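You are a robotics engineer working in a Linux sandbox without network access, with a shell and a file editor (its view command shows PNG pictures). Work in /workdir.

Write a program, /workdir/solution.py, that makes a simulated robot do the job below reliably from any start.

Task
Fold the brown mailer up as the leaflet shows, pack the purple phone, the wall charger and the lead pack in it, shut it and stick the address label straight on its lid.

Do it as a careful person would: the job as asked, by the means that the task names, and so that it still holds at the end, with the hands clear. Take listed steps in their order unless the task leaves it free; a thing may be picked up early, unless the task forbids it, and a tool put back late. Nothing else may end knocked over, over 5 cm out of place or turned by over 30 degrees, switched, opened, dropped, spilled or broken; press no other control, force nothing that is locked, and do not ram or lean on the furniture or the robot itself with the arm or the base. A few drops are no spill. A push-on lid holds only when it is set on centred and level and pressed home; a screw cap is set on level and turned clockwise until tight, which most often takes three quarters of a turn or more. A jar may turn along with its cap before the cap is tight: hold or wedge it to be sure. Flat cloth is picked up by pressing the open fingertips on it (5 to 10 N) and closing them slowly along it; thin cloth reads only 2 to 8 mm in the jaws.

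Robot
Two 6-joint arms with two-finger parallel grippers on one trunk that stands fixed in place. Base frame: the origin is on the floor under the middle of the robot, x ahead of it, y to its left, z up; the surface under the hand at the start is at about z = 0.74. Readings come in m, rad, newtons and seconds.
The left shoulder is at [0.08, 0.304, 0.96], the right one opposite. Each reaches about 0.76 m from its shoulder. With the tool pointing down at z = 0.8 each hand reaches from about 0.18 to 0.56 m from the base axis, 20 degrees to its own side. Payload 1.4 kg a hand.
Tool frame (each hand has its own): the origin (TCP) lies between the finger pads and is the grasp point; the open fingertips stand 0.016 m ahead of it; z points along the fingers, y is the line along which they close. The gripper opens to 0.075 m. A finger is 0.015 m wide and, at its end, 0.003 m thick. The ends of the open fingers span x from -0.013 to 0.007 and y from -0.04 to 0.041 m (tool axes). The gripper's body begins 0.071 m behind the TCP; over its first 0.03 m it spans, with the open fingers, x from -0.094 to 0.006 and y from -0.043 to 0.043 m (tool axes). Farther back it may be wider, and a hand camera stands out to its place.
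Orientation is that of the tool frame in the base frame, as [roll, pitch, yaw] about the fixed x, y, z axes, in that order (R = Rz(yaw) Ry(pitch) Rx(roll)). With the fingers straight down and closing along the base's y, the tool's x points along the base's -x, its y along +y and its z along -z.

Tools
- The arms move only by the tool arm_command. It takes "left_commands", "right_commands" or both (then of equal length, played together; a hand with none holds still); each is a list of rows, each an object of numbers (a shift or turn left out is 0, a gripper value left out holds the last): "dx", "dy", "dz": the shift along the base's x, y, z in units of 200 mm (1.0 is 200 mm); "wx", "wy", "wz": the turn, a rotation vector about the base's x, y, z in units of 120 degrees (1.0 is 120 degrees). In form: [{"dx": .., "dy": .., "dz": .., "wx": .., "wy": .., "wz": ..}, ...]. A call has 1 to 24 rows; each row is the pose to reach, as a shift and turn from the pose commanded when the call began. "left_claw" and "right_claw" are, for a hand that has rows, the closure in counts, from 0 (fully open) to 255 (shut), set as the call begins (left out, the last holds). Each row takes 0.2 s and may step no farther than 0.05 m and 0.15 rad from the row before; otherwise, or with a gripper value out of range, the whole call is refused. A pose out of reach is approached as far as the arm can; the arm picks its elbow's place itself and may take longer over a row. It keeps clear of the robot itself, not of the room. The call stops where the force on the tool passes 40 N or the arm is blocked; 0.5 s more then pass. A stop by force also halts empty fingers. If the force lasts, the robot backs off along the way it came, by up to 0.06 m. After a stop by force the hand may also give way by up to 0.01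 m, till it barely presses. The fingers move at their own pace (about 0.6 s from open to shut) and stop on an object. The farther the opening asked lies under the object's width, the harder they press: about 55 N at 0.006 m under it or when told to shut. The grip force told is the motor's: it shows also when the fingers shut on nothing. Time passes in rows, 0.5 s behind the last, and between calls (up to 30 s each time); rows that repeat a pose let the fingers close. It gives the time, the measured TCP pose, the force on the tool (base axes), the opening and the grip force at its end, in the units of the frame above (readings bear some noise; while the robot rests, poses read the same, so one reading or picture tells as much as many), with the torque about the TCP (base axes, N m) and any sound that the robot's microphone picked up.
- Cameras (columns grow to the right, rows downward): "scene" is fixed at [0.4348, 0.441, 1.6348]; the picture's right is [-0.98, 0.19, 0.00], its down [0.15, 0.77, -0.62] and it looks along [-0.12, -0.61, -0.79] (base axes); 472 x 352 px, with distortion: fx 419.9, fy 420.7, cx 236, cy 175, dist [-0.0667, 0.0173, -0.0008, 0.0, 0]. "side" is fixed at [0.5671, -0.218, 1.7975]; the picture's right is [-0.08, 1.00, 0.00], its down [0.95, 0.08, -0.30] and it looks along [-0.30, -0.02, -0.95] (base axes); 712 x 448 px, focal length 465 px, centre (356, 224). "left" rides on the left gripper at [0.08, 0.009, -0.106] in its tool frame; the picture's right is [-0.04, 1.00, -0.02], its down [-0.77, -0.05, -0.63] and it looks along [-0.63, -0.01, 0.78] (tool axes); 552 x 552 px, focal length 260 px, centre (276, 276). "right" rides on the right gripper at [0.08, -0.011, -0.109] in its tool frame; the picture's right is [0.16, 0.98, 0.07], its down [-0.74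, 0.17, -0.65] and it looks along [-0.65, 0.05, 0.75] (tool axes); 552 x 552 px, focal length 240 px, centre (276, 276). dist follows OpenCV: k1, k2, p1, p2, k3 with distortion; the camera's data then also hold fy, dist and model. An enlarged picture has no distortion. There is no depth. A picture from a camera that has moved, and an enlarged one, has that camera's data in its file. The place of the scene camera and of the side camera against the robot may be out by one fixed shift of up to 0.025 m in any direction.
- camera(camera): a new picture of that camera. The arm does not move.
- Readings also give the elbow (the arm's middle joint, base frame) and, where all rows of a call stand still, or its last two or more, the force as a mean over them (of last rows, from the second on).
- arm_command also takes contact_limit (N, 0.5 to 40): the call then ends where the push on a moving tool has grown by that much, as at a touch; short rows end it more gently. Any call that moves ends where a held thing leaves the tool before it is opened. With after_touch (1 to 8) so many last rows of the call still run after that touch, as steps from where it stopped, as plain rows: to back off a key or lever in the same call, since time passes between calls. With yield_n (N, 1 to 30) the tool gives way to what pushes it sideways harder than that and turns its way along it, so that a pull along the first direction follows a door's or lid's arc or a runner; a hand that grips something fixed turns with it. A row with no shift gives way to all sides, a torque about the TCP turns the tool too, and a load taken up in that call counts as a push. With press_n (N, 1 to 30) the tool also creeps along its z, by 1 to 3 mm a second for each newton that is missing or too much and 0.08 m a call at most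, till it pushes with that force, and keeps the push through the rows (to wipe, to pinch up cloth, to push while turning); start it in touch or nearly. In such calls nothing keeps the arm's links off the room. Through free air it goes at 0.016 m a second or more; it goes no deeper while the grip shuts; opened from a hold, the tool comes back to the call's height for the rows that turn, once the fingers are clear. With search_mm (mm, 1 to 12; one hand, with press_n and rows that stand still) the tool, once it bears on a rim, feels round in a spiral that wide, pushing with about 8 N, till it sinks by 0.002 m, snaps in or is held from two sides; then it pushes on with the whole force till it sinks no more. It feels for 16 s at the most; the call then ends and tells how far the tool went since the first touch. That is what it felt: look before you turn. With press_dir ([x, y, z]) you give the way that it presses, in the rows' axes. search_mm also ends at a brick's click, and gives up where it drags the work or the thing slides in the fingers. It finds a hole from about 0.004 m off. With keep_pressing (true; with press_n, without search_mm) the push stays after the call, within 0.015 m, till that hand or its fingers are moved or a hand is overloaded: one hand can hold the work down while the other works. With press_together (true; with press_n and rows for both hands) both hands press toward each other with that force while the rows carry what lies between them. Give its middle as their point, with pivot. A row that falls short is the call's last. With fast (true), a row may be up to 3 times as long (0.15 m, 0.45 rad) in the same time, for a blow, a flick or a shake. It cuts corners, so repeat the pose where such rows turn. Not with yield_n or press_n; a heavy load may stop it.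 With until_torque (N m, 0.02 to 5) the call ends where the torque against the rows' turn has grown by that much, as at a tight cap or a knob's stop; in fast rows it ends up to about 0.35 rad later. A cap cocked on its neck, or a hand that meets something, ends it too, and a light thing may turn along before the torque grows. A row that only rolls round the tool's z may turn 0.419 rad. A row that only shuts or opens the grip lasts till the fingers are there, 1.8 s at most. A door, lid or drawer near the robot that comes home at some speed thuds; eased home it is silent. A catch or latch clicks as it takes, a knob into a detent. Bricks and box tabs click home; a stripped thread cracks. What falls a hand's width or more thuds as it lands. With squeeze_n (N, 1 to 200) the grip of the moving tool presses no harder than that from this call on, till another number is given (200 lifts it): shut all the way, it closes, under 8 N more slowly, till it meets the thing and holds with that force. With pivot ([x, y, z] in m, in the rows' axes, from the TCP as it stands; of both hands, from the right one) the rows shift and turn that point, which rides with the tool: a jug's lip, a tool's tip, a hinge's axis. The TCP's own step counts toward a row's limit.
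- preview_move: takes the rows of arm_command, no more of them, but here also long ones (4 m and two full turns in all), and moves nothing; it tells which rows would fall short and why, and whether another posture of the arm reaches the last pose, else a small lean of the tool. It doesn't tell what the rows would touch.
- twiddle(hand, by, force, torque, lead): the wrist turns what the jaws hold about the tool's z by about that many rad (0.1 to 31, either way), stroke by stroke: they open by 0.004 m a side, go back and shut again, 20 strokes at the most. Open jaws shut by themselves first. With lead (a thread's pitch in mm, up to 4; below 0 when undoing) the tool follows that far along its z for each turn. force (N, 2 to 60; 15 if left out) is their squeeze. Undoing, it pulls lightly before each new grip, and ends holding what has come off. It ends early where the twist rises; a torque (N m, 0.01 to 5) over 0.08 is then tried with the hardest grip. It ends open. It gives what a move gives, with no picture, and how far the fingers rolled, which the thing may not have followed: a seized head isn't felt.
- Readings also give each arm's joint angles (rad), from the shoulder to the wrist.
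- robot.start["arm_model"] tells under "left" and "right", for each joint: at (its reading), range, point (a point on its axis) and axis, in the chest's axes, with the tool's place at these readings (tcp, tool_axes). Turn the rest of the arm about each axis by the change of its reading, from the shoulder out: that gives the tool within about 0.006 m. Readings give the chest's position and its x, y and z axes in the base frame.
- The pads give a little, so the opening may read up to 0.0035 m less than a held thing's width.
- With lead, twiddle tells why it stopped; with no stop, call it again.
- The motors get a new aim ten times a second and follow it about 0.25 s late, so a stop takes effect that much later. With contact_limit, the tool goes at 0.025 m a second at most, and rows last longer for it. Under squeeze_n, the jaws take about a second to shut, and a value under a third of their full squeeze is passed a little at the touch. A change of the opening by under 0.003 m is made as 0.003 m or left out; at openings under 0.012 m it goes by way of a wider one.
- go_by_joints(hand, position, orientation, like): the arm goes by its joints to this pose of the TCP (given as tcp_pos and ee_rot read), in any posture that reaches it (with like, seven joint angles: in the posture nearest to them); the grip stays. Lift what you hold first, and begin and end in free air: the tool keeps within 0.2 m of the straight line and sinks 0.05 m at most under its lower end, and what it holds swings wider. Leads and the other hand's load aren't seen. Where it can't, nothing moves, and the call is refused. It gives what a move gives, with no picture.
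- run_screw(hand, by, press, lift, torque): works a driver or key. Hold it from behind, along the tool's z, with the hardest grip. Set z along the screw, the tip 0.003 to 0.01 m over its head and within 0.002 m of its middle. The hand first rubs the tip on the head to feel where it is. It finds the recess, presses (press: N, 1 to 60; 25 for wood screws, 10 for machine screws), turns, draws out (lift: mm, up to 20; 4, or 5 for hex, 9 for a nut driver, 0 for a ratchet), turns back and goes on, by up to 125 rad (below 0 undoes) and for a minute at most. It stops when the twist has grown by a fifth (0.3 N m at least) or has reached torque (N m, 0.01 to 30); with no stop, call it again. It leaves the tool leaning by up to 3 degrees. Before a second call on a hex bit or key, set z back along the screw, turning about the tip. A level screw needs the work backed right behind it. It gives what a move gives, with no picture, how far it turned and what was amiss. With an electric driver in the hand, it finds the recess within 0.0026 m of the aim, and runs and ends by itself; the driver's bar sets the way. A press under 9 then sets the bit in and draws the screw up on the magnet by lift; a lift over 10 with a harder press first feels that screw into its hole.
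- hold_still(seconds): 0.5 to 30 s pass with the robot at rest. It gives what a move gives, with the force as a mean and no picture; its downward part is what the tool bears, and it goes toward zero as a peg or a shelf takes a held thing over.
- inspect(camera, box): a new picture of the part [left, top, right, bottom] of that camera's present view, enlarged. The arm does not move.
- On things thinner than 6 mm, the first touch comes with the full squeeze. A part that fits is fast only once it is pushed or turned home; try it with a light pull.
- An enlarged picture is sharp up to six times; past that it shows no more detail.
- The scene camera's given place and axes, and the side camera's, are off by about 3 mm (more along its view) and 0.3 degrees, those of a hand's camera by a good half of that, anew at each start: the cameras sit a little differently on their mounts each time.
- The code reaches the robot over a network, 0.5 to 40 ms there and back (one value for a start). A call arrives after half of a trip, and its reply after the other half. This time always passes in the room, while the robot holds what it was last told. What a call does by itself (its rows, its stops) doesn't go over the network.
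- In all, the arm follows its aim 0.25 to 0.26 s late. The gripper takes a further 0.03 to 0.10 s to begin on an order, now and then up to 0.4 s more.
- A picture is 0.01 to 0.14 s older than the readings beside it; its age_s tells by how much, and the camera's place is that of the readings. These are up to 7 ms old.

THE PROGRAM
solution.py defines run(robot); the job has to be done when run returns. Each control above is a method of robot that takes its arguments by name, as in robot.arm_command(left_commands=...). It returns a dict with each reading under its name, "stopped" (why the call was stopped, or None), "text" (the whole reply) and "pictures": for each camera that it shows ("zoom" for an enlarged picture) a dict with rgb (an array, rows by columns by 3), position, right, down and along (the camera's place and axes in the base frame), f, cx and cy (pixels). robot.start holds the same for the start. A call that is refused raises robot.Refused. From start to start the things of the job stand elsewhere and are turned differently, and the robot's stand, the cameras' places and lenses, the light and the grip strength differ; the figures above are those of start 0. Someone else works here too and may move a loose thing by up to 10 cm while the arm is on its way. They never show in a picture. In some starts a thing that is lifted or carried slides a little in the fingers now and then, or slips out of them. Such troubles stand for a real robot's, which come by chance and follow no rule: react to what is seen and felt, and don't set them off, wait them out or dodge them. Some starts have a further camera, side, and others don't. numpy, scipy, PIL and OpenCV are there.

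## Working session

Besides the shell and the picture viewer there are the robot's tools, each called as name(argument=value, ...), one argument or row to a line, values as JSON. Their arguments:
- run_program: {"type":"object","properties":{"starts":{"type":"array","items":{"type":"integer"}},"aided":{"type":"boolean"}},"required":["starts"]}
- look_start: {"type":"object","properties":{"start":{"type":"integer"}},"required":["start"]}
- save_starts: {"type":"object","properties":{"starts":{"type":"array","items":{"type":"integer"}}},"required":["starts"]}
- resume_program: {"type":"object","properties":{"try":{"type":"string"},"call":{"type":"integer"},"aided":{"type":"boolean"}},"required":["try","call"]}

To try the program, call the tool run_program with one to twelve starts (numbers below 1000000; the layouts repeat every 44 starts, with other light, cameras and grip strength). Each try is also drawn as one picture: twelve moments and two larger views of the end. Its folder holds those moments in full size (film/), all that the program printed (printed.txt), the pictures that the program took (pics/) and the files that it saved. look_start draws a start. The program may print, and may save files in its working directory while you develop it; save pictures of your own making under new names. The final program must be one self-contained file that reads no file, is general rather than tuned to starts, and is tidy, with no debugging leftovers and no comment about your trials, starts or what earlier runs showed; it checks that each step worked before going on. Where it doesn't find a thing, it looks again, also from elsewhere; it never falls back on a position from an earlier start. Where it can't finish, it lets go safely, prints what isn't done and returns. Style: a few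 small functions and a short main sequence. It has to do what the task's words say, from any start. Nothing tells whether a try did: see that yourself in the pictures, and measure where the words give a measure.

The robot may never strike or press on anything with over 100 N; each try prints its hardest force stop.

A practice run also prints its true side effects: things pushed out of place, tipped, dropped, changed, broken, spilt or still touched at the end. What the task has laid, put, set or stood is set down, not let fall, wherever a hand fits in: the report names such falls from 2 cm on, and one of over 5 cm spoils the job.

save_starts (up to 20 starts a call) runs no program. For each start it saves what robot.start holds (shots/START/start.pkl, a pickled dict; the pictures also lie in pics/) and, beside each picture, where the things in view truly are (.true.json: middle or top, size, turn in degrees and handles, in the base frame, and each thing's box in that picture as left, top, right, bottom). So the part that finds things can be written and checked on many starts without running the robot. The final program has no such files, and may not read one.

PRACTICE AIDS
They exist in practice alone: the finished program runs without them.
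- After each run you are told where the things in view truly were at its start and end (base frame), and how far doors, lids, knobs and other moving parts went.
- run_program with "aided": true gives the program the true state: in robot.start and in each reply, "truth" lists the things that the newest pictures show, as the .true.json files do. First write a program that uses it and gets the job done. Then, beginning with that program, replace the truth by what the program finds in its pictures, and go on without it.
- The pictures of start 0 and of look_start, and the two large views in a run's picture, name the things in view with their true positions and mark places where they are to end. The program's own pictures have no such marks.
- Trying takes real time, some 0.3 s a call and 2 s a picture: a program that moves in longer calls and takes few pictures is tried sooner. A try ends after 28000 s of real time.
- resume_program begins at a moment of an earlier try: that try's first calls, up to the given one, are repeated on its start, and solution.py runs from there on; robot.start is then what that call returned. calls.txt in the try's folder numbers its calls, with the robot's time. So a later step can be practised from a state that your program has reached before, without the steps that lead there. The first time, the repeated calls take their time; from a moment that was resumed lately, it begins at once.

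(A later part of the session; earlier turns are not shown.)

```bash
cd /workdir && cat src/6_bench.py src/7_poses.py src/8_planning.py
```

```text
# ---------------------------------------------------------------- the work place

ASIDE = {"lean": 0, "spread": 400}
STANCES = ({}, {"lean": 28, "spread": 160}, ASIDE)


class Bench(Rig):
    """The robot with what it knows of its work place."""

    def __init__(self, robot):
        super().__init__(robot)
        self.cameras = Cameras(self)
        self.box = self.label = self.mat = self.holder = None
        self.items, self.spots, self.packed, self.labelled = {}, {}, [], False
        self.fixtures = cKDTree(np.vstack([block(shift(400, 0, self.table + 70), 500, 1200, 0),
                                           block(shift(590, 0, self.table + 200), 0, 1200, 300)]))

    def item_points(self, but=None):
        return [block(pose, *ITEMS[name][1:]) for name, pose in self.items.items() if name != but]

    def standing(self):
        """What stands up from the table."""
        points = self.box.points()
        return np.vstack([self.fixtures.data, points[points[:, 2] > self.table + 20]])

    def obstacles(self):
        return np.vstack([self.fixtures.data, *self.item_points()] + ([self.box.points()] if self.box else []))

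    def ease(self, arm, pose, gap=0, newtons=0, things=None, berth=20):
        """How many mm a pose, pressing down with a force, has to spare: of reach and of room."""
        q, spare = arm.solve(pose)
        if spare < -30:
            return spare
        centres, radii = arm.balls(q, gap)
        aimed = arm.balls(np.clip(q + arm.levers(q) @ down(newtons) / STIFFNESS, arm.low, arm.high), gap, True)[0]
        free = np.minimum((things or self.fixtures).query(centres)[0] - 5, off_body(aimed) - berth)
        return min(spare, (free - radii).min())

    def inside_mat(self, points):
        """How far points lie inside the mat's edge."""
        return (MAT / 2 - np.abs(apply(inv(self.mat), points)[..., :2])).min(-1)

    def go(self, arm, goal, gap=None):
        self.swing(arm, goal, self.obstacles(), gap)

    def work(self, routes, **options):
        """Moves along routes that are given in the mailer's axes."""
        def placed(stop):
            pose, push = stop if isinstance(stop, tuple) else (stop, NO_PUSH)
            return self.box.pose @ pose, self.box.pose[:3, :3] @ push
        self.move({arm: [placed(stop) for stop in route] for arm, route in routes.items()}, **options)

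    def approach(self, goals, gap):
        """Brings hands to poses in the mailer's axes, and follows it if it has moved meanwhile."""
        for _ in range(3):
            before = self.box.pose
            for arm, goal in goals.items():
                self.go(arm, before @ goal, gap)
            self.measure()
            if apart(before, self.box.pose) < 20:
                return
        raise Trouble("the mailer does not stay put")

    def release(self, *arms, gap=30, retreat=50):
        """Lets go and draws back along the fingers, or more steeply where the reach ends."""
        def way_back(arm):
            ends = [shift(z=retreat * rise) @ arm.goal @ back(retreat * (1 - rise)) for rise in (0, 0.4, 0.8)]
            return [max(ends + [arm.goal], key=lambda end: min(self.ease(arm, end, gap), 5) - 8 * (apart(end, arm.goal) < 1))]
        self.move({arm: [arm.pose] for arm in arms}, settle=0)
        self.grip(max(gap, *(arm.gap + 14 for arm in arms)), *arms, squeeze_n=200)
        self.move({arm: way_back(arm) for arm in arms}, settle=0)
        if self.holder in arms:
            self.holder = None

    def stand_by(self, *arms, lean=12, spread=250):
        """Takes arms up and aside, to where their cameras overlook the table."""
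        for arm in arms or self.arms:
            goal = hand((290, -spread * arm.side, 995 + 2.5 * lean), 180 + 25 * arm.side, lean, 180)
            if apart(arm.goal, goal) > 5:
                self.go(arm, goal, 20)

    def overview(self, afar=False, **stance):
        self.stand_by(**stance)
        return self.cameras.views(block(shift(450, -80, self.table), 750, 1100, 0), afar)

    def measure(self, side=0, **expected):
        """Fits the mailer to new pictures.

        expected gives the angles that some hinges should have by now, on one side or both;
        several angles stand for the ways in which a step may have ended.
        """
        box = self.box
        guesses = np.tile(box.angles, (max(map(np.size, expected.values()), default=1), 1))
        for panel, each in product(expected, [side] if side else [1, -1]):
            guesses[:, part(panel, each)] = expected[panel]
        views = self.cameras.views(np.vstack([Mailer(box.pose, guess).points() for guess in guesses]))
        require(box.track(views, self.table, guesses), "the mailer was lost from sight")


def locate_blank(bench):
    for stance in STANCES:
        score, pose = max((find_blank(view, bench.table) for view in bench.overview(**stance)), key=lambda f: f[0])
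        if score > 1.1:
            return pose
    raise Trouble("the flat mailer was not found")


def sight_blank(cameras, name, blank):
    """Where a camera is against the blank, or None; its colours are balanced on the card."""
    view = cameras.look(name, apply(blank, BLANK) if name in cameras.fixed else None)
    card, mat = (points[view.sees(points)] for points in (apply(blank, BLANK), apply(blank, ROUND_BLANK)))
    if min(len(card), len(mat)) < 100:
        return None
    view.paint(view.palette(card, mat)[0], None)
    seen = fit_blank(view, blank)
    if seen is not None:
        cameras.palettes[name] = view.palette(*(apply(seen @ inv(blank), points) for points in (card, mat)))
        return inv(seen) @ view.pose


def calibrate_on_blank(bench):
    """Looks at the flat blank from many sides to learn where the hands and cameras truly are."""
    cameras, blank, sightings = bench.cameras, locate_blank(bench), []
    before = {name: sight_blank(cameras, name, blank) for name in cameras.fixed}
    views = bench.overview(afar=True)
    bench.fixtures = cKDTree(np.vstack([bench.fixtures.data, find_leaflet(views, find_mat(views, bench.table)[1])]))
    for arm in bench.arms:
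        target = (blank @ BLANK_MIDDLE)[:3, 3]
        for pose in sighting_poses(bench, arm, cameras.seats[arm.name], target, bench.obstacles()):
            with suppress(Trouble):
                bench.go(arm, pose, 4)
            eye = sight_blank(cameras, arm.name, blank)
            if eye is not None:
                sightings.append((arm, arm.links, eye))
        bench.stand_by(arm)
    blank, misfits = calibrate(cameras, sightings, blank) if sightings else (blank, [])
    good = [arm for (arm, _, _), misfit in zip(sightings, misfits) if misfit < 3]
    require(min(map(good.count, bench.arms)) > 5, "the arms could not be calibrated")
    cameras.trusted = list(cameras.carriers)
    for name in cameras.fixed:
        eye = sight_blank(cameras, name, blank)
        if eye is not None:
            require(before[name] is None or apart(inv(before[name]), inv(eye)) < 12, "the mailer has been moved")
            cameras.fixes[name] = inv(cameras.seats[name]) @ blank @ eye
            cameras.trusted.append(name)
    bench.box, bench.table = Mailer(blank), blank[2, 3]


def map_room(bench):
    """Finds the mat and the label, and notes what must not be touched: the feeder and the leaflet behind the mat."""
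    views = bench.overview(lean=0)
    for stance in STANCES:
        views += bench.overview(**stance)
        mat_score, mat = find_mat(views, bench.table)
        feeder_score, about = find_feeder(views, mat)
        score, label = find_label(views, about, 170)
        if mat_score > 0.3 and feeder_score > 1 and score > (0.4 if stance is ASIDE else 0.7):
            feeder = block(label @ shift(0, 41, -LABEL_HEIGHT / 2), 120, 118, LABEL_HEIGHT)
            bench.mat, bench.label = mat, label
            bench.fixtures = cKDTree(np.vstack([feeder, block(label, 60, 85, 0), find_leaflet(views, mat)]))
            return
    raise Trouble("the mat and the label were not found")


def spot_item(bench, views, name, cells, before):
    """Seeks a thing on the mat, else beside it near where it was; notes its pose and returns whether it was found."""
    cells = cells * LEVEL + (bench.table + 8) * UP
    free = distance(cells, np.vstack([bench.fixtures.data, *bench.item_points(but=name)])) > 15
    score, pose = find_item(views, name, cells, free & (bench.inside_mat(cells) > -10), "thing")
    found = score > 0.35
    if before is not None and not (found and bench.inside_mat(pose[:3, 3]) > -5):
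        score, pose = find_item(views, name, cells, free & (norm(cells - before[:3, 3], axis=2) < 125))
        found = score > (0.15 if name == "phone" else 0.4)
    if found:
        bench.items[name] = pose
    return found


def find_items(bench):
    """Finds the things that are still to be packed."""
    views, before, cells = [], bench.items, cells_about(bench.mat, *MAT + 300, 3)
    for stance in STANCES:
        views += bench.overview(**stance)
        bench.items = {}
        missing = [name for name in ITEMS
                   if name not in bench.packed and not spot_item(bench, views, name, cells, before.get(name))]
        bench.items = before | bench.items
        if not missing:
            return
    raise Trouble("not found: " + ", ".join(missing))


# ---------------------------------------------------------------- the hands' poses, in the mailer's axes

def mirror(pose, side):
    return np.diag([side, 1, 1, 1]) @ pose @ np.diag([1, side, 1, 1])


def pinch(x, y, toward, camera=-90):
    """A hand that lies in the flat blank's plane, with the card between its fingers."""
    return hand((x, y, MID), toward + camera, 90, toward)


def back(distance):
    return shift(z=-distance)


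def above(pose):
    """Where a slanting hand starts from to pinch an upright wall."""
    return shift(z=30) @ pose @ back(40)


def turned_like(other, pose):
    return frame(other[:3, :3], pose[:3, 3])


def edge_grip(height, tilt=0):
    """One fingertip on the front crease, the other on the table before the front wall's edge."""
    return turn(-X_AXIS, tilt, (0, -50, 0)) @ hand((50, -85.5, height + 3), 0, 40, 0)


def edge_push(angle, gap, short=0):
    """Open fingers, with the outer one's pad against the edge of the slanting front wall."""
    return hand((50, gap / 2 - short - 56 - 62 * cos(angle), max(62 * sin(angle) - 22, 6)), 0, 40, 0)


def front_twist(angle, height=45):
    return fold("front", angle) @ pinch(50, -56 - height, -50, 90)


def front_hold(side, angle=87):
    return mirror(fold("front", angle) @ pinch(55, -101, -41, 90), side)


def tipped(angle):
    """Tips the blank over its right rear edge."""
    return turn((-83, 163, 0), angle, (219, 40, 0))


def ear_hold(side, wall, ear=0, slant=30):
    return mirror(fold("back_ear", wall, ear) @ pinch(122, 98, slant) @ back(-9), side)


def ear_sweep(side, end):
    """Shut fingers that push an ear round nearly onto its wall, passing under the lid's wing, and leave upward."""
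    if end > 0:
        stops = [(0, 36, 43, -25, 18), (30, 11, 43, -38, 16), (60, 6, 40, -50, 16), (85, 5, 36, -60, 19),
                 (110, 4, 32, -70, 22), (130, 3, 32, -78, 22), (152, 2, 33, -85, 21)]
    else:
        stops = [(angle, off, 20, 0, 28) for angle, off in ((0, 20), (30, 8), (60, 6), (85, 5), (110, 4), (130, 4), (148, 3))]

    def beside(angle, off, lean, toward, height, radius=42):
        x, y = radius * cos(angle) + off * sin(angle), off * cos(angle) - radius * sin(angle)
        return mirror(hand((88.4 + x, end * (58 + y), height), -158, lean, toward), side)
    there = [beside(*stops[0][:4], 45, 80)] + [beside(*stop) for stop in stops]
    return there, [beside(*stop[:4], 28) for stop in stops[-2:1:-1]] + [beside(*stops[2][:4], 85, 50)]


def roller(side, point, lean, gap=0, slant=37):
    """A hand that closes across the side wall, with its inner finger at a point."""
    return mirror(shift(*point) @ turn(Y_AXIS, lean) @ hand((0, 0, 0), -90, slant, -90) @ shift(y=-gap / 2), side)


def flap_entry(side):
    """Shut fingers that come down beside the side flap and slip under its raised edge."""
    return [roller(side, (x, -5, z), 47) for x, z in ((245, 70), (238, 20), (199, 11))]


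def under_flap(side, outer, top, off, lean, gap=0):
    return roller(side, apply(fold("inner", outer, top, top), (197, -5, -off)), lean, gap)


def wall_press(side, y, height):
    """Shut fingers whose ends lie across the rolled wall's top."""
    return mirror(hand((88, y, height), 0, 8, -90), side)


def lid_push(angle):
    return hand(apply(fold("lid", 86, angle), (55, 215, 6)), -140, 35, -60)


def wing_hold(side, lid, wing):
    return mirror(fold("wing", 88, lid, wing) @ pinch(118, 184, 22), side)


def wing_fork(side, lid, x, out, swivel, gap):
    """Open fingers from the side: one on the wing, this far out from the lid, the other behind it."""
    return mirror(fold("lid", 88, lid) @ shift(x, 192, out) @ turn(Y_AXIS, swivel) @ pinch(0, 0, 22) @ shift(y=-gap / 2), side)


def tuck_hold(lid, tuck):
    return fold("tuck", 89, lid, tuck) @ pinch(35, 262, 50)


def tuck_fork(lid, tuck, out=0):
    """Fingers 42 mm apart that cradle the corner between lid and tuck flap."""
    depth = 30 * sin(tuck)
    swivel = np.degrees(np.arccos((depth + 1) / 42))
    corner = fold("lid", 89, lid) @ shift(0, 229 + 30 * cos(tuck) + out, depth)
    return corner @ turn(X_AXIS, -swivel) @ pinch(0, 0, 22 + lid / 6) @ shift(y=-21)


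def backstop(y, x=-5, height=45):
    return hand((x, y, height), 180, 50, 172)


def dab(side, x, y, height):
    return hand((x, y, height), -120, 15, -25) if side > 0 else hand((x, y, height), 200, 35, 165)


def grasp(lean):
    """In a thing's own axes: the hand that takes it across its width."""
    return hand((0, 0, -3.5), 0, lean, 0)


def in_box(side, height):
    return shift(0, 6, height) @ turn(UP, 90 - 90 * side)


def label_hold(swing, camera, elevation, y=0, z=0):
    """In the label's axes: the hand that pinches its near end, moved ahead and up."""
    return shift(y=-30) @ turn(UP, swing) @ hand((0, y, z), camera, 90 - elevation, -90)


# ---------------------------------------------------------------- where to work

AMPLE = 15


def shape(**angles):
    return Mailer(np.eye(4), np.array([angles.get(panel, 0.0) for panel, _ in PARTS])).points()[::4]


def stages():
    """For each stage of the work, the mailer's shape and the hardest poses: side, pose, gap and force downward."""
    def holding(side):
        return [(side, front_hold(side), 0, 12), (side, above(front_hold(side)), 40, 0)]

    def ears(side):
        return [(side, ear_sweep(side, end)[0][i], 0, 0) for end in (1, -1) for i in (0, 3, -1)] + holding(-side)

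    def rolling(side):
        return [(side, under_flap(side, 90, 52, 0, 0, 66), 66, 2), (side, roller(side, (89, 2, 25), -8, 0, 41), 30, 5),
                (side, wall_press(side, -10, 64), 0, 11)]

    def flap(side):
        poses = [(side, pose, 0, 0) for pose in flap_entry(side)]
        return poses + [(side, under_flap(side, 68, 6, 2, 28, 66), 66, 0)] + rolling(side) + holding(-side)[:1]

    def packing(side):
        poses = in_box(side, 10) @ grasp(0), in_box(side, 90) @ grasp(0), front_hold(side), wing_hold(side, -20, 22)
        return [(side, pose, 50, 0) for pose in poses]

    def wing(side):
        return [(side, pose, 50, 0) for pose in (
            wing_hold(side, -20, 22) @ back(50), wing_hold(side, -20, 89), wing_fork(side, -17, 145, 22, -76, 56),
            wing_fork(side, -14, 80, 36, -70, 56), wing_fork(side, -12, 52, 18, -5, 17))]

    flat, fronted, walled = shape(), shape(front=90), shape(front=90, back=88, lid=-38)
    erect = shape(front=90, back=90, lid=-30, front_ear=90, back_ear=90, outer=90, top=90, inner=90)
    leaving = 1, front_hold(1) @ back(50), 30, 0
    return {
        "front lift": (flat, [(1, edge_grip(-1, -4), 75, 16), (1, edge_grip(-1, 43), 60, 16),
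                              (-1, dab(-1, -55, 0, 3), 0, 9)]),
        "front crease": (fronted, [(1, front_twist(145), 7, 9), (1, front_twist(92), 0, 7)]),
        "back lift": (fronted, [*((-1, tipped(13) @ ear_hold(-1, 0, 20, -8) @ back(far), 60, 0) for far in (0, 60)),
                                (-1, ear_hold(-1, 90), 0, 4), leaving]),
        "back crease": (walled, [*((-1, ear_hold(-1, 86, -12) @ back(far), 30, 0) for far in (0, 45)), *holding(1),
                                 (-1, ear_hold(-1, 153, -30), 0, 8), (-1, ear_hold(-1, 110, -5), 0, 8), leaving]),
        "left ears": (walled, ears(-1)),
        "left flap": (walled, flap(-1)),
        "left roll": (walled, [*rolling(-1), (1, above(ear_hold(1, 72, 0, 34)), 50, 0), leaving, holding(-1)[1],
                               (1, ear_hold(1, 72, 0, 34) @ back(20), 50, 0), (1, ear_hold(1, 95, 0, 34), 0, 5)]),
        "right ears": (walled, ears(1) + [(1, lid_push(-38), 0, 0)]),
        "right flap": (walled, flap(1)),
        "packing": (erect, packing(1) + packing(-1)),
        "lid": (erect, [*wing(1), *wing(-1), (1, tuck_hold(-20, 28), 50, 0), (1, tuck_hold(-30, 105), 0, 3),
                        (1, tuck_hold(25, 50), 0, 3), (1, tuck_fork(10, 64) @ back(35), 42, 0),
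                        (1, tuck_fork(69, 114), 42, 0), (-1, backstop(80), 0, 0), (-1, dab(-1, 30, 25, 63), 0, 5),
                        (1, LABEL_PLACE @ label_hold(0, 0, 30, -30, 16), 12, 0)])}


def margins(bench, spot, points, poses, way):
    """What each of the hands' poses has to spare with the mailer at a spot, and the mailer itself on its way there."""
    yield from (bench.ease(bench.arm(side), spot @ pose, *rest) for side, pose, *rest in poses)
    yield bench.inside_mat(apply(spot, [(x, points[:, 1].min(), 0) for x in (0, 60)])).min()
    for pose in way:
        gap = bench.fixtures.query(apply(pose, points), distance_upper_bound=30)[0].min()
        yield min(gap - 8, 4 * gap - 50)


def choose_spot(bench, last, stage):
    """The mailer's pose, near the middle and the last spot if there is one, at which the hands' poses are easiest."""
    middle = shift(385, 0, bench.table) @ turn(UP, -90)
    near = middle if last is None else between(last, middle, 0.5)
    spots = grid(range(280, 450, 10), range(-120, 210, 20), range(-130, -45, 5)).reshape(-1, 3)
    costs = norm((spots - (*near[:2, 3], yaw(near))) * (1, 1, 3), axis=1) / 20
    best = (-np.inf, None)
    for cost, (x, y, angle) in zip(np.sort(costs), spots[costs.argsort()]):
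        spot, least = shift(x, y, bench.table) @ turn(UP, angle), AMPLE
        if AMPLE - cost <= best[0]:
            break
        way = [spot] if last is None else (between(last, spot, t) for t in (1, 0.5, 0.75, 0.25))
        if all((least := min(least, margin)) - cost > best[0] for margin in margins(bench, spot, *stage, way)):
            best = least - cost, spot
    return best[1]


def plan_spots(bench):
    """The arms' reach is short, so the mailer is moved a little from stage to stage."""
    spot = None
    for name, stage in stages().items():
        spot = bench.spots[name] = choose_spot(bench, spot, stage)


def work_area(bench):
    """Low points that the mailer and the hands pass through before it is packed, or that its open lid will screen."""
    points = [block(bench.spots["packing"] @ shift(y=100), 350, 440, 0)]
    for name, (outline, poses) in list(stages().items())[:-1]:
        points.append(apply(bench.spots[name], outline))
        for side, pose, gap, _ in poses:
            centres, radii = bench.arm(side).balls(bench.arm(side).solve(bench.spots[name] @ pose)[0], gap)
            points.append(centres - np.outer(radii, UP))
    return np.array([point for point in np.vstack(points) if point[2] < bench.table + 30])
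```

```bash
cd /workdir && cat src/90_things.py src/93_main.py
```

```text
# ---------------------------------------------------------------- moving the things to pack

HOVER = shift(z=35)
UPRIGHT, ANY_LEAN = (0, 10, 20), (0, -10, 10, -20, 20, 30, 38)


def azimuth(v):
    return np.degrees(np.arctan2(v[1], v[0]))


def room_at(bench, arm, pose, things):
    return min(bench.ease(arm, rise @ pose, 75, 0, things, 32) for rise in (HOVER, np.eye(4)))


def grasps(bench, name, leans, skews=(0,)):
    """The roomier ways to take a thing: the arm, its lean, and the thing's pose as the fingers are set for it."""
    things = cKDTree(bench.standing())
    ways = [(arm, lean, bench.items[name] @ turn(UP, angle + skew))
            for lean, arm, skew, angle in product(leans, bench.arms, skews, (0, 180))]
    rooms = [min(room_at(bench, arm, pose @ grasp(lean), things), AMPLE) for arm, lean, pose in ways]
    return [way for way, room in zip(ways, rooms) if room > max(2, max(rooms) - 5)]


def has_stayed(bench, name):
    """Looks at a thing from close by; if it is gone from there, seeks it anew."""
    before = bench.items[name]
    views = bench.cameras.views(block(before, 340, 340, 0))
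    if not spot_item(bench, views, name, cells_about(before, 340, 340, 2), before):
        find_items(bench)
    bench.items[name] = min((bench.items[name] @ turn(UP, a) for a in (0, 180)), key=lambda pose: apart(before, pose))
    return apart(before, bench.items[name], 40) < 8


def carry(bench, name, arm, lean, pose, place, rise=HOVER):
    """Takes a thing and sets it down at a place; returns whether it got there."""
    (colour, length, width, _), angle = ITEMS[name], inv(bench.items[name]) @ pose
    bench.stand_by(bench.arm(-arm.side), **ASIDE)
    bench.go(arm, HOVER @ pose @ grasp(lean), 75)
    if not has_stayed(bench, name):
        return False
    source = bench.items.pop(name) @ angle @ grasp(lean)
    bench.move({arm: [source]})
    for _ in range(4):
        if arm.squeeze < 4:
            bench.grip(0, arm, settle=7, squeeze_n=9 if name == "lead pack" else 18)
    arm.load, arm.source = np.insert(block(inv(grasp(lean)), length - 16, width - 16, 0, step=32), 3, 9, 1), source
    bench.move({arm: [HOVER @ source]}, settle=0)
    if arm.gap > width - 10:
        bench.go(arm, rise @ place @ grasp(lean))
    if arm.gap > width - 10:
        bench.move({arm: [shift(z=6) @ place @ grasp(lean), (place @ grasp(lean), down(2))]})
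    arrived, arm.load, arm.source = arm.gap > width - 10, NO_LOAD, None
    bench.grip(arm.gap + 14, arm, squeeze_n=200)
    bench.move({arm: [rise @ arm.goal]}, settle=2)
    bench.items[name], face = place, block(place, length, width, 0, step=4)
    if arrived and from_above([bench.cameras.look(arm.name)], colour, face).mean() > 0.2:
        return True
    find_items(bench)
    return False


def rake(bench, name):
    """Pulls a thing that is too far to take toward an arm, with the fingertips hooked over its far edge."""
    def stroke(arm, veer, beyond):
        pose = bench.items[name]
        way = rot(rad(veer) * UP) @ unit((arm.points[0] - pose[:3, 3]) * LEVEL)
        edge = 0.5 / np.max(np.abs(way @ pose[:3, :2]) / ITEMS[name][1:3])
        hook = fingertip(arm, pose[:3, 3] - (edge + beyond) * way + (10 - beyond / 2) * UP)
        return hook, shift(*(100 + beyond) * way) @ hook

    def merit(way):
        return min(6, *(bench.ease(way[0], pose, 0, 3, others) for pose in stroke(*way))) - abs(way[1]) / 10 + way[2]

    others = cKDTree(np.vstack([bench.standing(), *bench.item_points(but=name)]))
    arm, *way = max(product(bench.arms, (0, 20, -20, 40, -40), (16, 12, 8)), key=merit)
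    bench.stand_by(bench.arm(-arm.side), **ASIDE)
    bench.go(arm, HOVER @ stroke(arm, *way)[0], 0)
    if has_stayed(bench, name):
        start, end = stroke(arm, *way)
        bench.move({arm: [shift(z=6) @ start, (start, down(2.5)), (end, down(2.5)), end, HOVER @ end]}, speed=40)
        bench.items[name] = shift(*offset(start, end)[:3]) @ bench.items[name]
        has_stayed(bench, name)


def footprints(name, places):
    """Points that fill a thing's outline at each of some places, seen from above."""
    outline = block(np.eye(4), *ITEMS[name][1:3], 0, step=16)
    return np.array([apply(place, outline) for place in places]).reshape(-1, *outline.shape) * LEVEL


def free_places(bench, name, needed):
    """Places on the mat for a thing: first those in easy reach that are clear all round, yet waste little room."""
    spots = cells_about(bench.mat @ shift(z=8), *MAT, 14).reshape(-1, 3)
    taken = cKDTree(LEVEL * np.vstack([needed, bench.fixtures.data, *bench.item_points(but=name)]))
    turns = [turn(UP, yaw(bench.mat) + angle) for angle in range(0, 360, 30)]
    places = np.array([shift(*spot) @ turns for spot in spots[taken.query(spots * LEVEL)[0] > 25]]).reshape(-1, 4, 4)
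    points = footprints(name, places)
    room = np.minimum(taken.query(points, distance_upper_bound=60)[0], np.minimum(bench.inside_mat(points) + 18, 60))
    reach = distance(places[:, :2, 3], [arm.points[0, :2] for arm in bench.arms])
    strain = np.maximum(np.abs(reach - 330), 70) + np.maximum(260 - places[:, 0, 3], 0)
    costs = strain / 10 + room.mean(1) / 6 - np.minimum(room.min(1), 28)
    return [places[i] for i in costs.argsort() if room[i].min() > 13]


def vacant(bench, name, places):
    others = [points * LEVEL for points in bench.item_points(but=name)]
    return [place for place, points in zip(places, footprints(name, places))
            if all(distance(points, other).min() > 20 for other in others)]


def middle_places(bench, name):
    """Places at which a thing can pass from one hand to the other."""
    return vacant(bench, name, [shift(x, 0, bench.table + 9) @ turn(UP, angle)
                                for x, angle in product((370, 300, 440), (90, -90))])


def seats(bench, name):
    """Places on the flat blank, where a thing rides along when that is slid."""
    spots = (0, 0), (0, 80), (0, -80), (-135, 0), (135, 0), (0, 160), (0, 240)
    return vacant(bench, name, [bench.box.pose @ shift(*spot, 9) @ turn(UP, angle)
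                                for spot, angle in product(spots, (0, 180))])


def rides(bench, name):
    return distance(footprints(name, [bench.items[name]]), apply(bench.box.pose, BLANK) * LEVEL).max() < 12


def in_the_way(bench, name, needed):
    return distance(footprints(name, [bench.items[name]]), needed * LEVEL).min() < 8


def nearest_first(bench):
    return sorted(bench.items, key=lambda name: bench.items[name][0, 3])


def relocate(bench, name, places, leans=()):
    """Gets a thing a step nearer to the first of the places that a hand reaches, with one of the leans if given."""
    def reaches(arm, place, lean):
        return room_at(bench, arm, place @ grasp(lean), things) > 11

    things = cKDTree(bench.standing())
    ways = grasps(bench, name, ANY_LEAN) or grasps(bench, name, ANY_LEAN, (14, -14))
    if not ways:
        return rake(bench, name)
    move = next(((arm, lean, pose, place) for place in places + middle_places(bench, name) for arm, lean, pose in ways
                 if reaches(arm, place, lean) and any(reaches(arm, place, later) for later in leans or [lean])), None)
    require(move, f"there is no room to put the {name} aside")
    carry(bench, name, *move)


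def park(bench, name, needed, leans=()):
    """Gets a thing clear of the points that the work needs, and to where it can be taken with one of the leans."""
    for _ in range(7):
        if not in_the_way(bench, name, needed) and (not leans or grasps(bench, name, leans)):
            return
        relocate(bench, name, free_places(bench, name, needed), leans)
    raise Trouble(f"the {name} could not be put aside")


def pack(bench):
    """Stacks the things in the middle of the mailer."""
    def is_inside(name):
        return (np.abs(apply(inv(bench.box.pose), bench.items[name][:3, 3])[:2]) < (75, 45)).all()

    for name in [name for name in ITEMS if name not in bench.packed]:
        for _ in range(5):
            if not is_inside(name):
                park(bench, name, block(bench.box.pose @ shift(y=30), 300, 290, 0), UPRIGHT)
                bench.measure()
                height = 2 + sum(ITEMS[other][3] for other in bench.packed)
                arm, lean, pose = grasps(bench, name, UPRIGHT)[0]
                carry(bench, name, arm, lean, pose, bench.box.pose @ in_box(arm.side, height + 8), shift(z=90 - height))
        require(is_inside(name), f"the {name} is not packed")
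        bench.packed.append(name)
        del bench.items[name]


# ---------------------------------------------------------------- sliding the flat blank

HANDLES = np.vstack([grid(np.linspace(-190, 190, 7), (-30, 30), [0]).reshape(-1, 3),
                     grid((-60, 60), (-90, 90, 150, 200, 250), [0]).reshape(-1, 3)])


def fingertip(arm, point):
    """Shut fingers on a point, leaning toward the shoulder as far as the reach needs."""
    way = arm.points[0] - point
    return hand(point, azimuth(way) + 90 * arm.side, np.interp(norm(way[:2]), (380, 630, 690, 740), (0, 50, 50, 60)), azimuth(way))


def slide_route(bench, goal):
    """Poses of the blank on its way to a goal; it is turned where there is room for that."""
    def through(*stops):
        return [between(a, b, t) @ inv(BLANK_MIDDLE) for a, b in zip(stops, stops[1:])
                for t in np.linspace(0, 1, int(apart(a, b) / 35) + 2)[1:]]

    def merit(route):
        points = np.vstack([apply(pose, BLANK[::6]) for pose in route])
        off_stand = norm(points[:, :2], axis=1).min() - 110
        return min(bench.fixtures.query(points, distance_upper_bound=20)[0].min(), off_stand, 20) - len(route) / 2

    start, end = bench.box.pose @ BLANK_MIDDLE, goal @ BLANK_MIDDLE
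    places = grid(range(290, 460, 30), range(-180, 181, 40), [bench.table]).reshape(-1, 3)
    detours = [through(start, frame(start[:3, :3], place), frame(end[:3, :3], place), end)
               for place in places[bench.inside_mat(places) > 110]]
    return [bench.box.pose] + max([through(start, end)] + detours, key=merit)


def slide_along(bench, route):
    """Presses both hands on the blank and takes it as far along a route as they can."""
    def count(arm, track):
        fine = (bench.inside_mat(point) > 10 and bench.ease(arm, fingertip(arm, point), 0, 7, things) > 5
                for point in track)
        return next((i for i, good in enumerate(fine) if not good), len(track))

    things = cKDTree(np.vstack([bench.fixtures.data, *bench.item_points()]))
    riders = {name: inv(route[0]) @ pose for name, pose in bench.items.items() if rides(bench, name)}
    tracks = np.stack([apply(pose, HANDLES) for pose in route], 1)
    gaps = tracks[:, None, :, 1] - tracks[:, :, 1]
    counts = np.minimum.outer(*([count(arm, track) for track in tracks] for arm in bench.arms))
    counts = np.minimum(counts, np.cumprod(gaps > 200, 2).sum(2))
    balance = norm((HANDLES[:, None] + HANDLES) / 2 - (0, 50, 0), axis=2) + np.abs(gaps[..., 0] - 270)
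    pair = np.unravel_index((counts - balance / 1000).argmax(), counts.shape)
    require(counts[pair] > 1, "the hands cannot slide the blank")
    poses = {arm: [fingertip(arm, point) for point in tracks[i, :counts[pair]]] for arm, i in zip(bench.arms, pair)}
    bench.stand_by(bench.right, **ASIDE)
    for arm in bench.arms:
        bench.go(arm, HOVER @ poses[arm][0], 1)
    bench.measure()
    if apart(bench.box.pose, route[0]) < 15:
        bench.move({arm: [shift(z=6) @ poses[arm][0], (poses[arm][0], down(7))] for arm in poses}, 50)
        bench.move({arm: [(b, down(7) + 2 * unit(offset(a, b)[:3])) for a, b in zip(stops, stops[1:])]
                    for arm, stops in poses.items()}, 50)
        bench.move({arm: [(shift(*offset(arm.pose, arm.goal)[:2]) @ arm.goal, down(7))] for arm in poses}, 40)
        bench.move({arm: [arm.pose, HOVER @ arm.pose] for arm in poses})
        bench.box.pose = route[counts[pair] - 1]
        bench.measure()
        bench.items.update({name: bench.box.pose @ pose for name, pose in riders.items()})


def clear_route(bench, route, later):
    """Puts what lies in the blank's way aside for good, or else on the blank."""
    swept = np.vstack([apply(pose, BLANK[::3]) for pose in route])
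    for name, _ in product(nearest_first(bench), range(5)):
        if in_the_way(bench, name, swept) and not rides(bench, name):
            relocate(bench, name, free_places(bench, name, np.vstack([swept, later])) + seats(bench, name))


def bring_blank(bench):
    """Slides the blank to where its front wall is lifted, and clears the room that the folding needs."""
    goal, later = bench.spots["front lift"], work_area(bench)
    for attempt in range(10):
        here, there = (min(margins(bench, pose, *stages()["front lift"], [])) for pose in (bench.box.pose, goal))
        if apart(bench.box.pose, goal) < 45 and here > min(there, 8) - 2 * attempt:
            for name in nearest_first(bench):
                park(bench, name, np.vstack([later, bench.box.points()]))
            return
        route = slide_route(bench, goal)
        clear_route(bench, route, later)
        slide_along(bench, route)
    raise Trouble("the blank could not be brought in front of the arms")


# ---------------------------------------------------------------- the job

JOB = {"finding the things": (calibrate_on_blank, map_room, find_items, plan_spots),
       "folding the mailer": (raise_front_wall, raise_back_wall, fold_left_side, fold_right_side),
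       "packing it": (place_for_packing, pack, place_for_packing),
       "shutting it": (fold_wings, fold_tuck, shut_lid),
       "sticking the label on": (stick_label,)}


def put_back(bench, arm):
    """Returns what a hand carries to where it was taken from."""
    if arm.source is not None:
        source, arm.source = arm.source, None
        bench.go(arm, HOVER @ source)
        bench.move({arm: [source]}, speed=40)
    arm.load = NO_LOAD


def let_go(bench):
    """Gets both hands empty and clear, as far as that can be done."""
    for action, arm in product((put_back, Bench.release, Bench.stand_by), bench.arms):
        try:
            action(bench, arm)
        except (Trouble, bench.robot.Refused) as trouble:
            print(f"While letting go: {trouble}")


def take_stock(bench):
    """Sees anew how things stand; a side wall that was let go has sprung half open."""
    if not bench.spots:
        return
    if bench.box.angle("front") < 45:
        bench.box.pose = locate_blank(bench)
    bench.measure()
    for side in (1, -1):
        if side not in bench.box.latched and bench.box.angle("back_ear", side) > 45:
            bench.measure(side, outer=(90, 50, 50, 0), top=(90, 50, 30, 0), inner=(90, 55, 10, 0))
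    find_items(bench)


def achieve(bench, steps):
    """Runs steps, which skip what is done already, and begins them again after a trouble."""
    for attempt in range(6):
        try:
            for step in (take_stock,) * (attempt > 0) + steps:
                step(bench)
            return True
        except (Trouble, bench.robot.Refused) as trouble:
            print(f"Trouble: {trouble}")
            let_go(bench)
    return False


def run(robot):
    bench, undone = Bench(robot), list(JOB)
    while undone and achieve(bench, JOB[undone[0]]):
        undone.pop(0)
    print("Not done: " + ", ".join(undone) if undone else "Done.")
```

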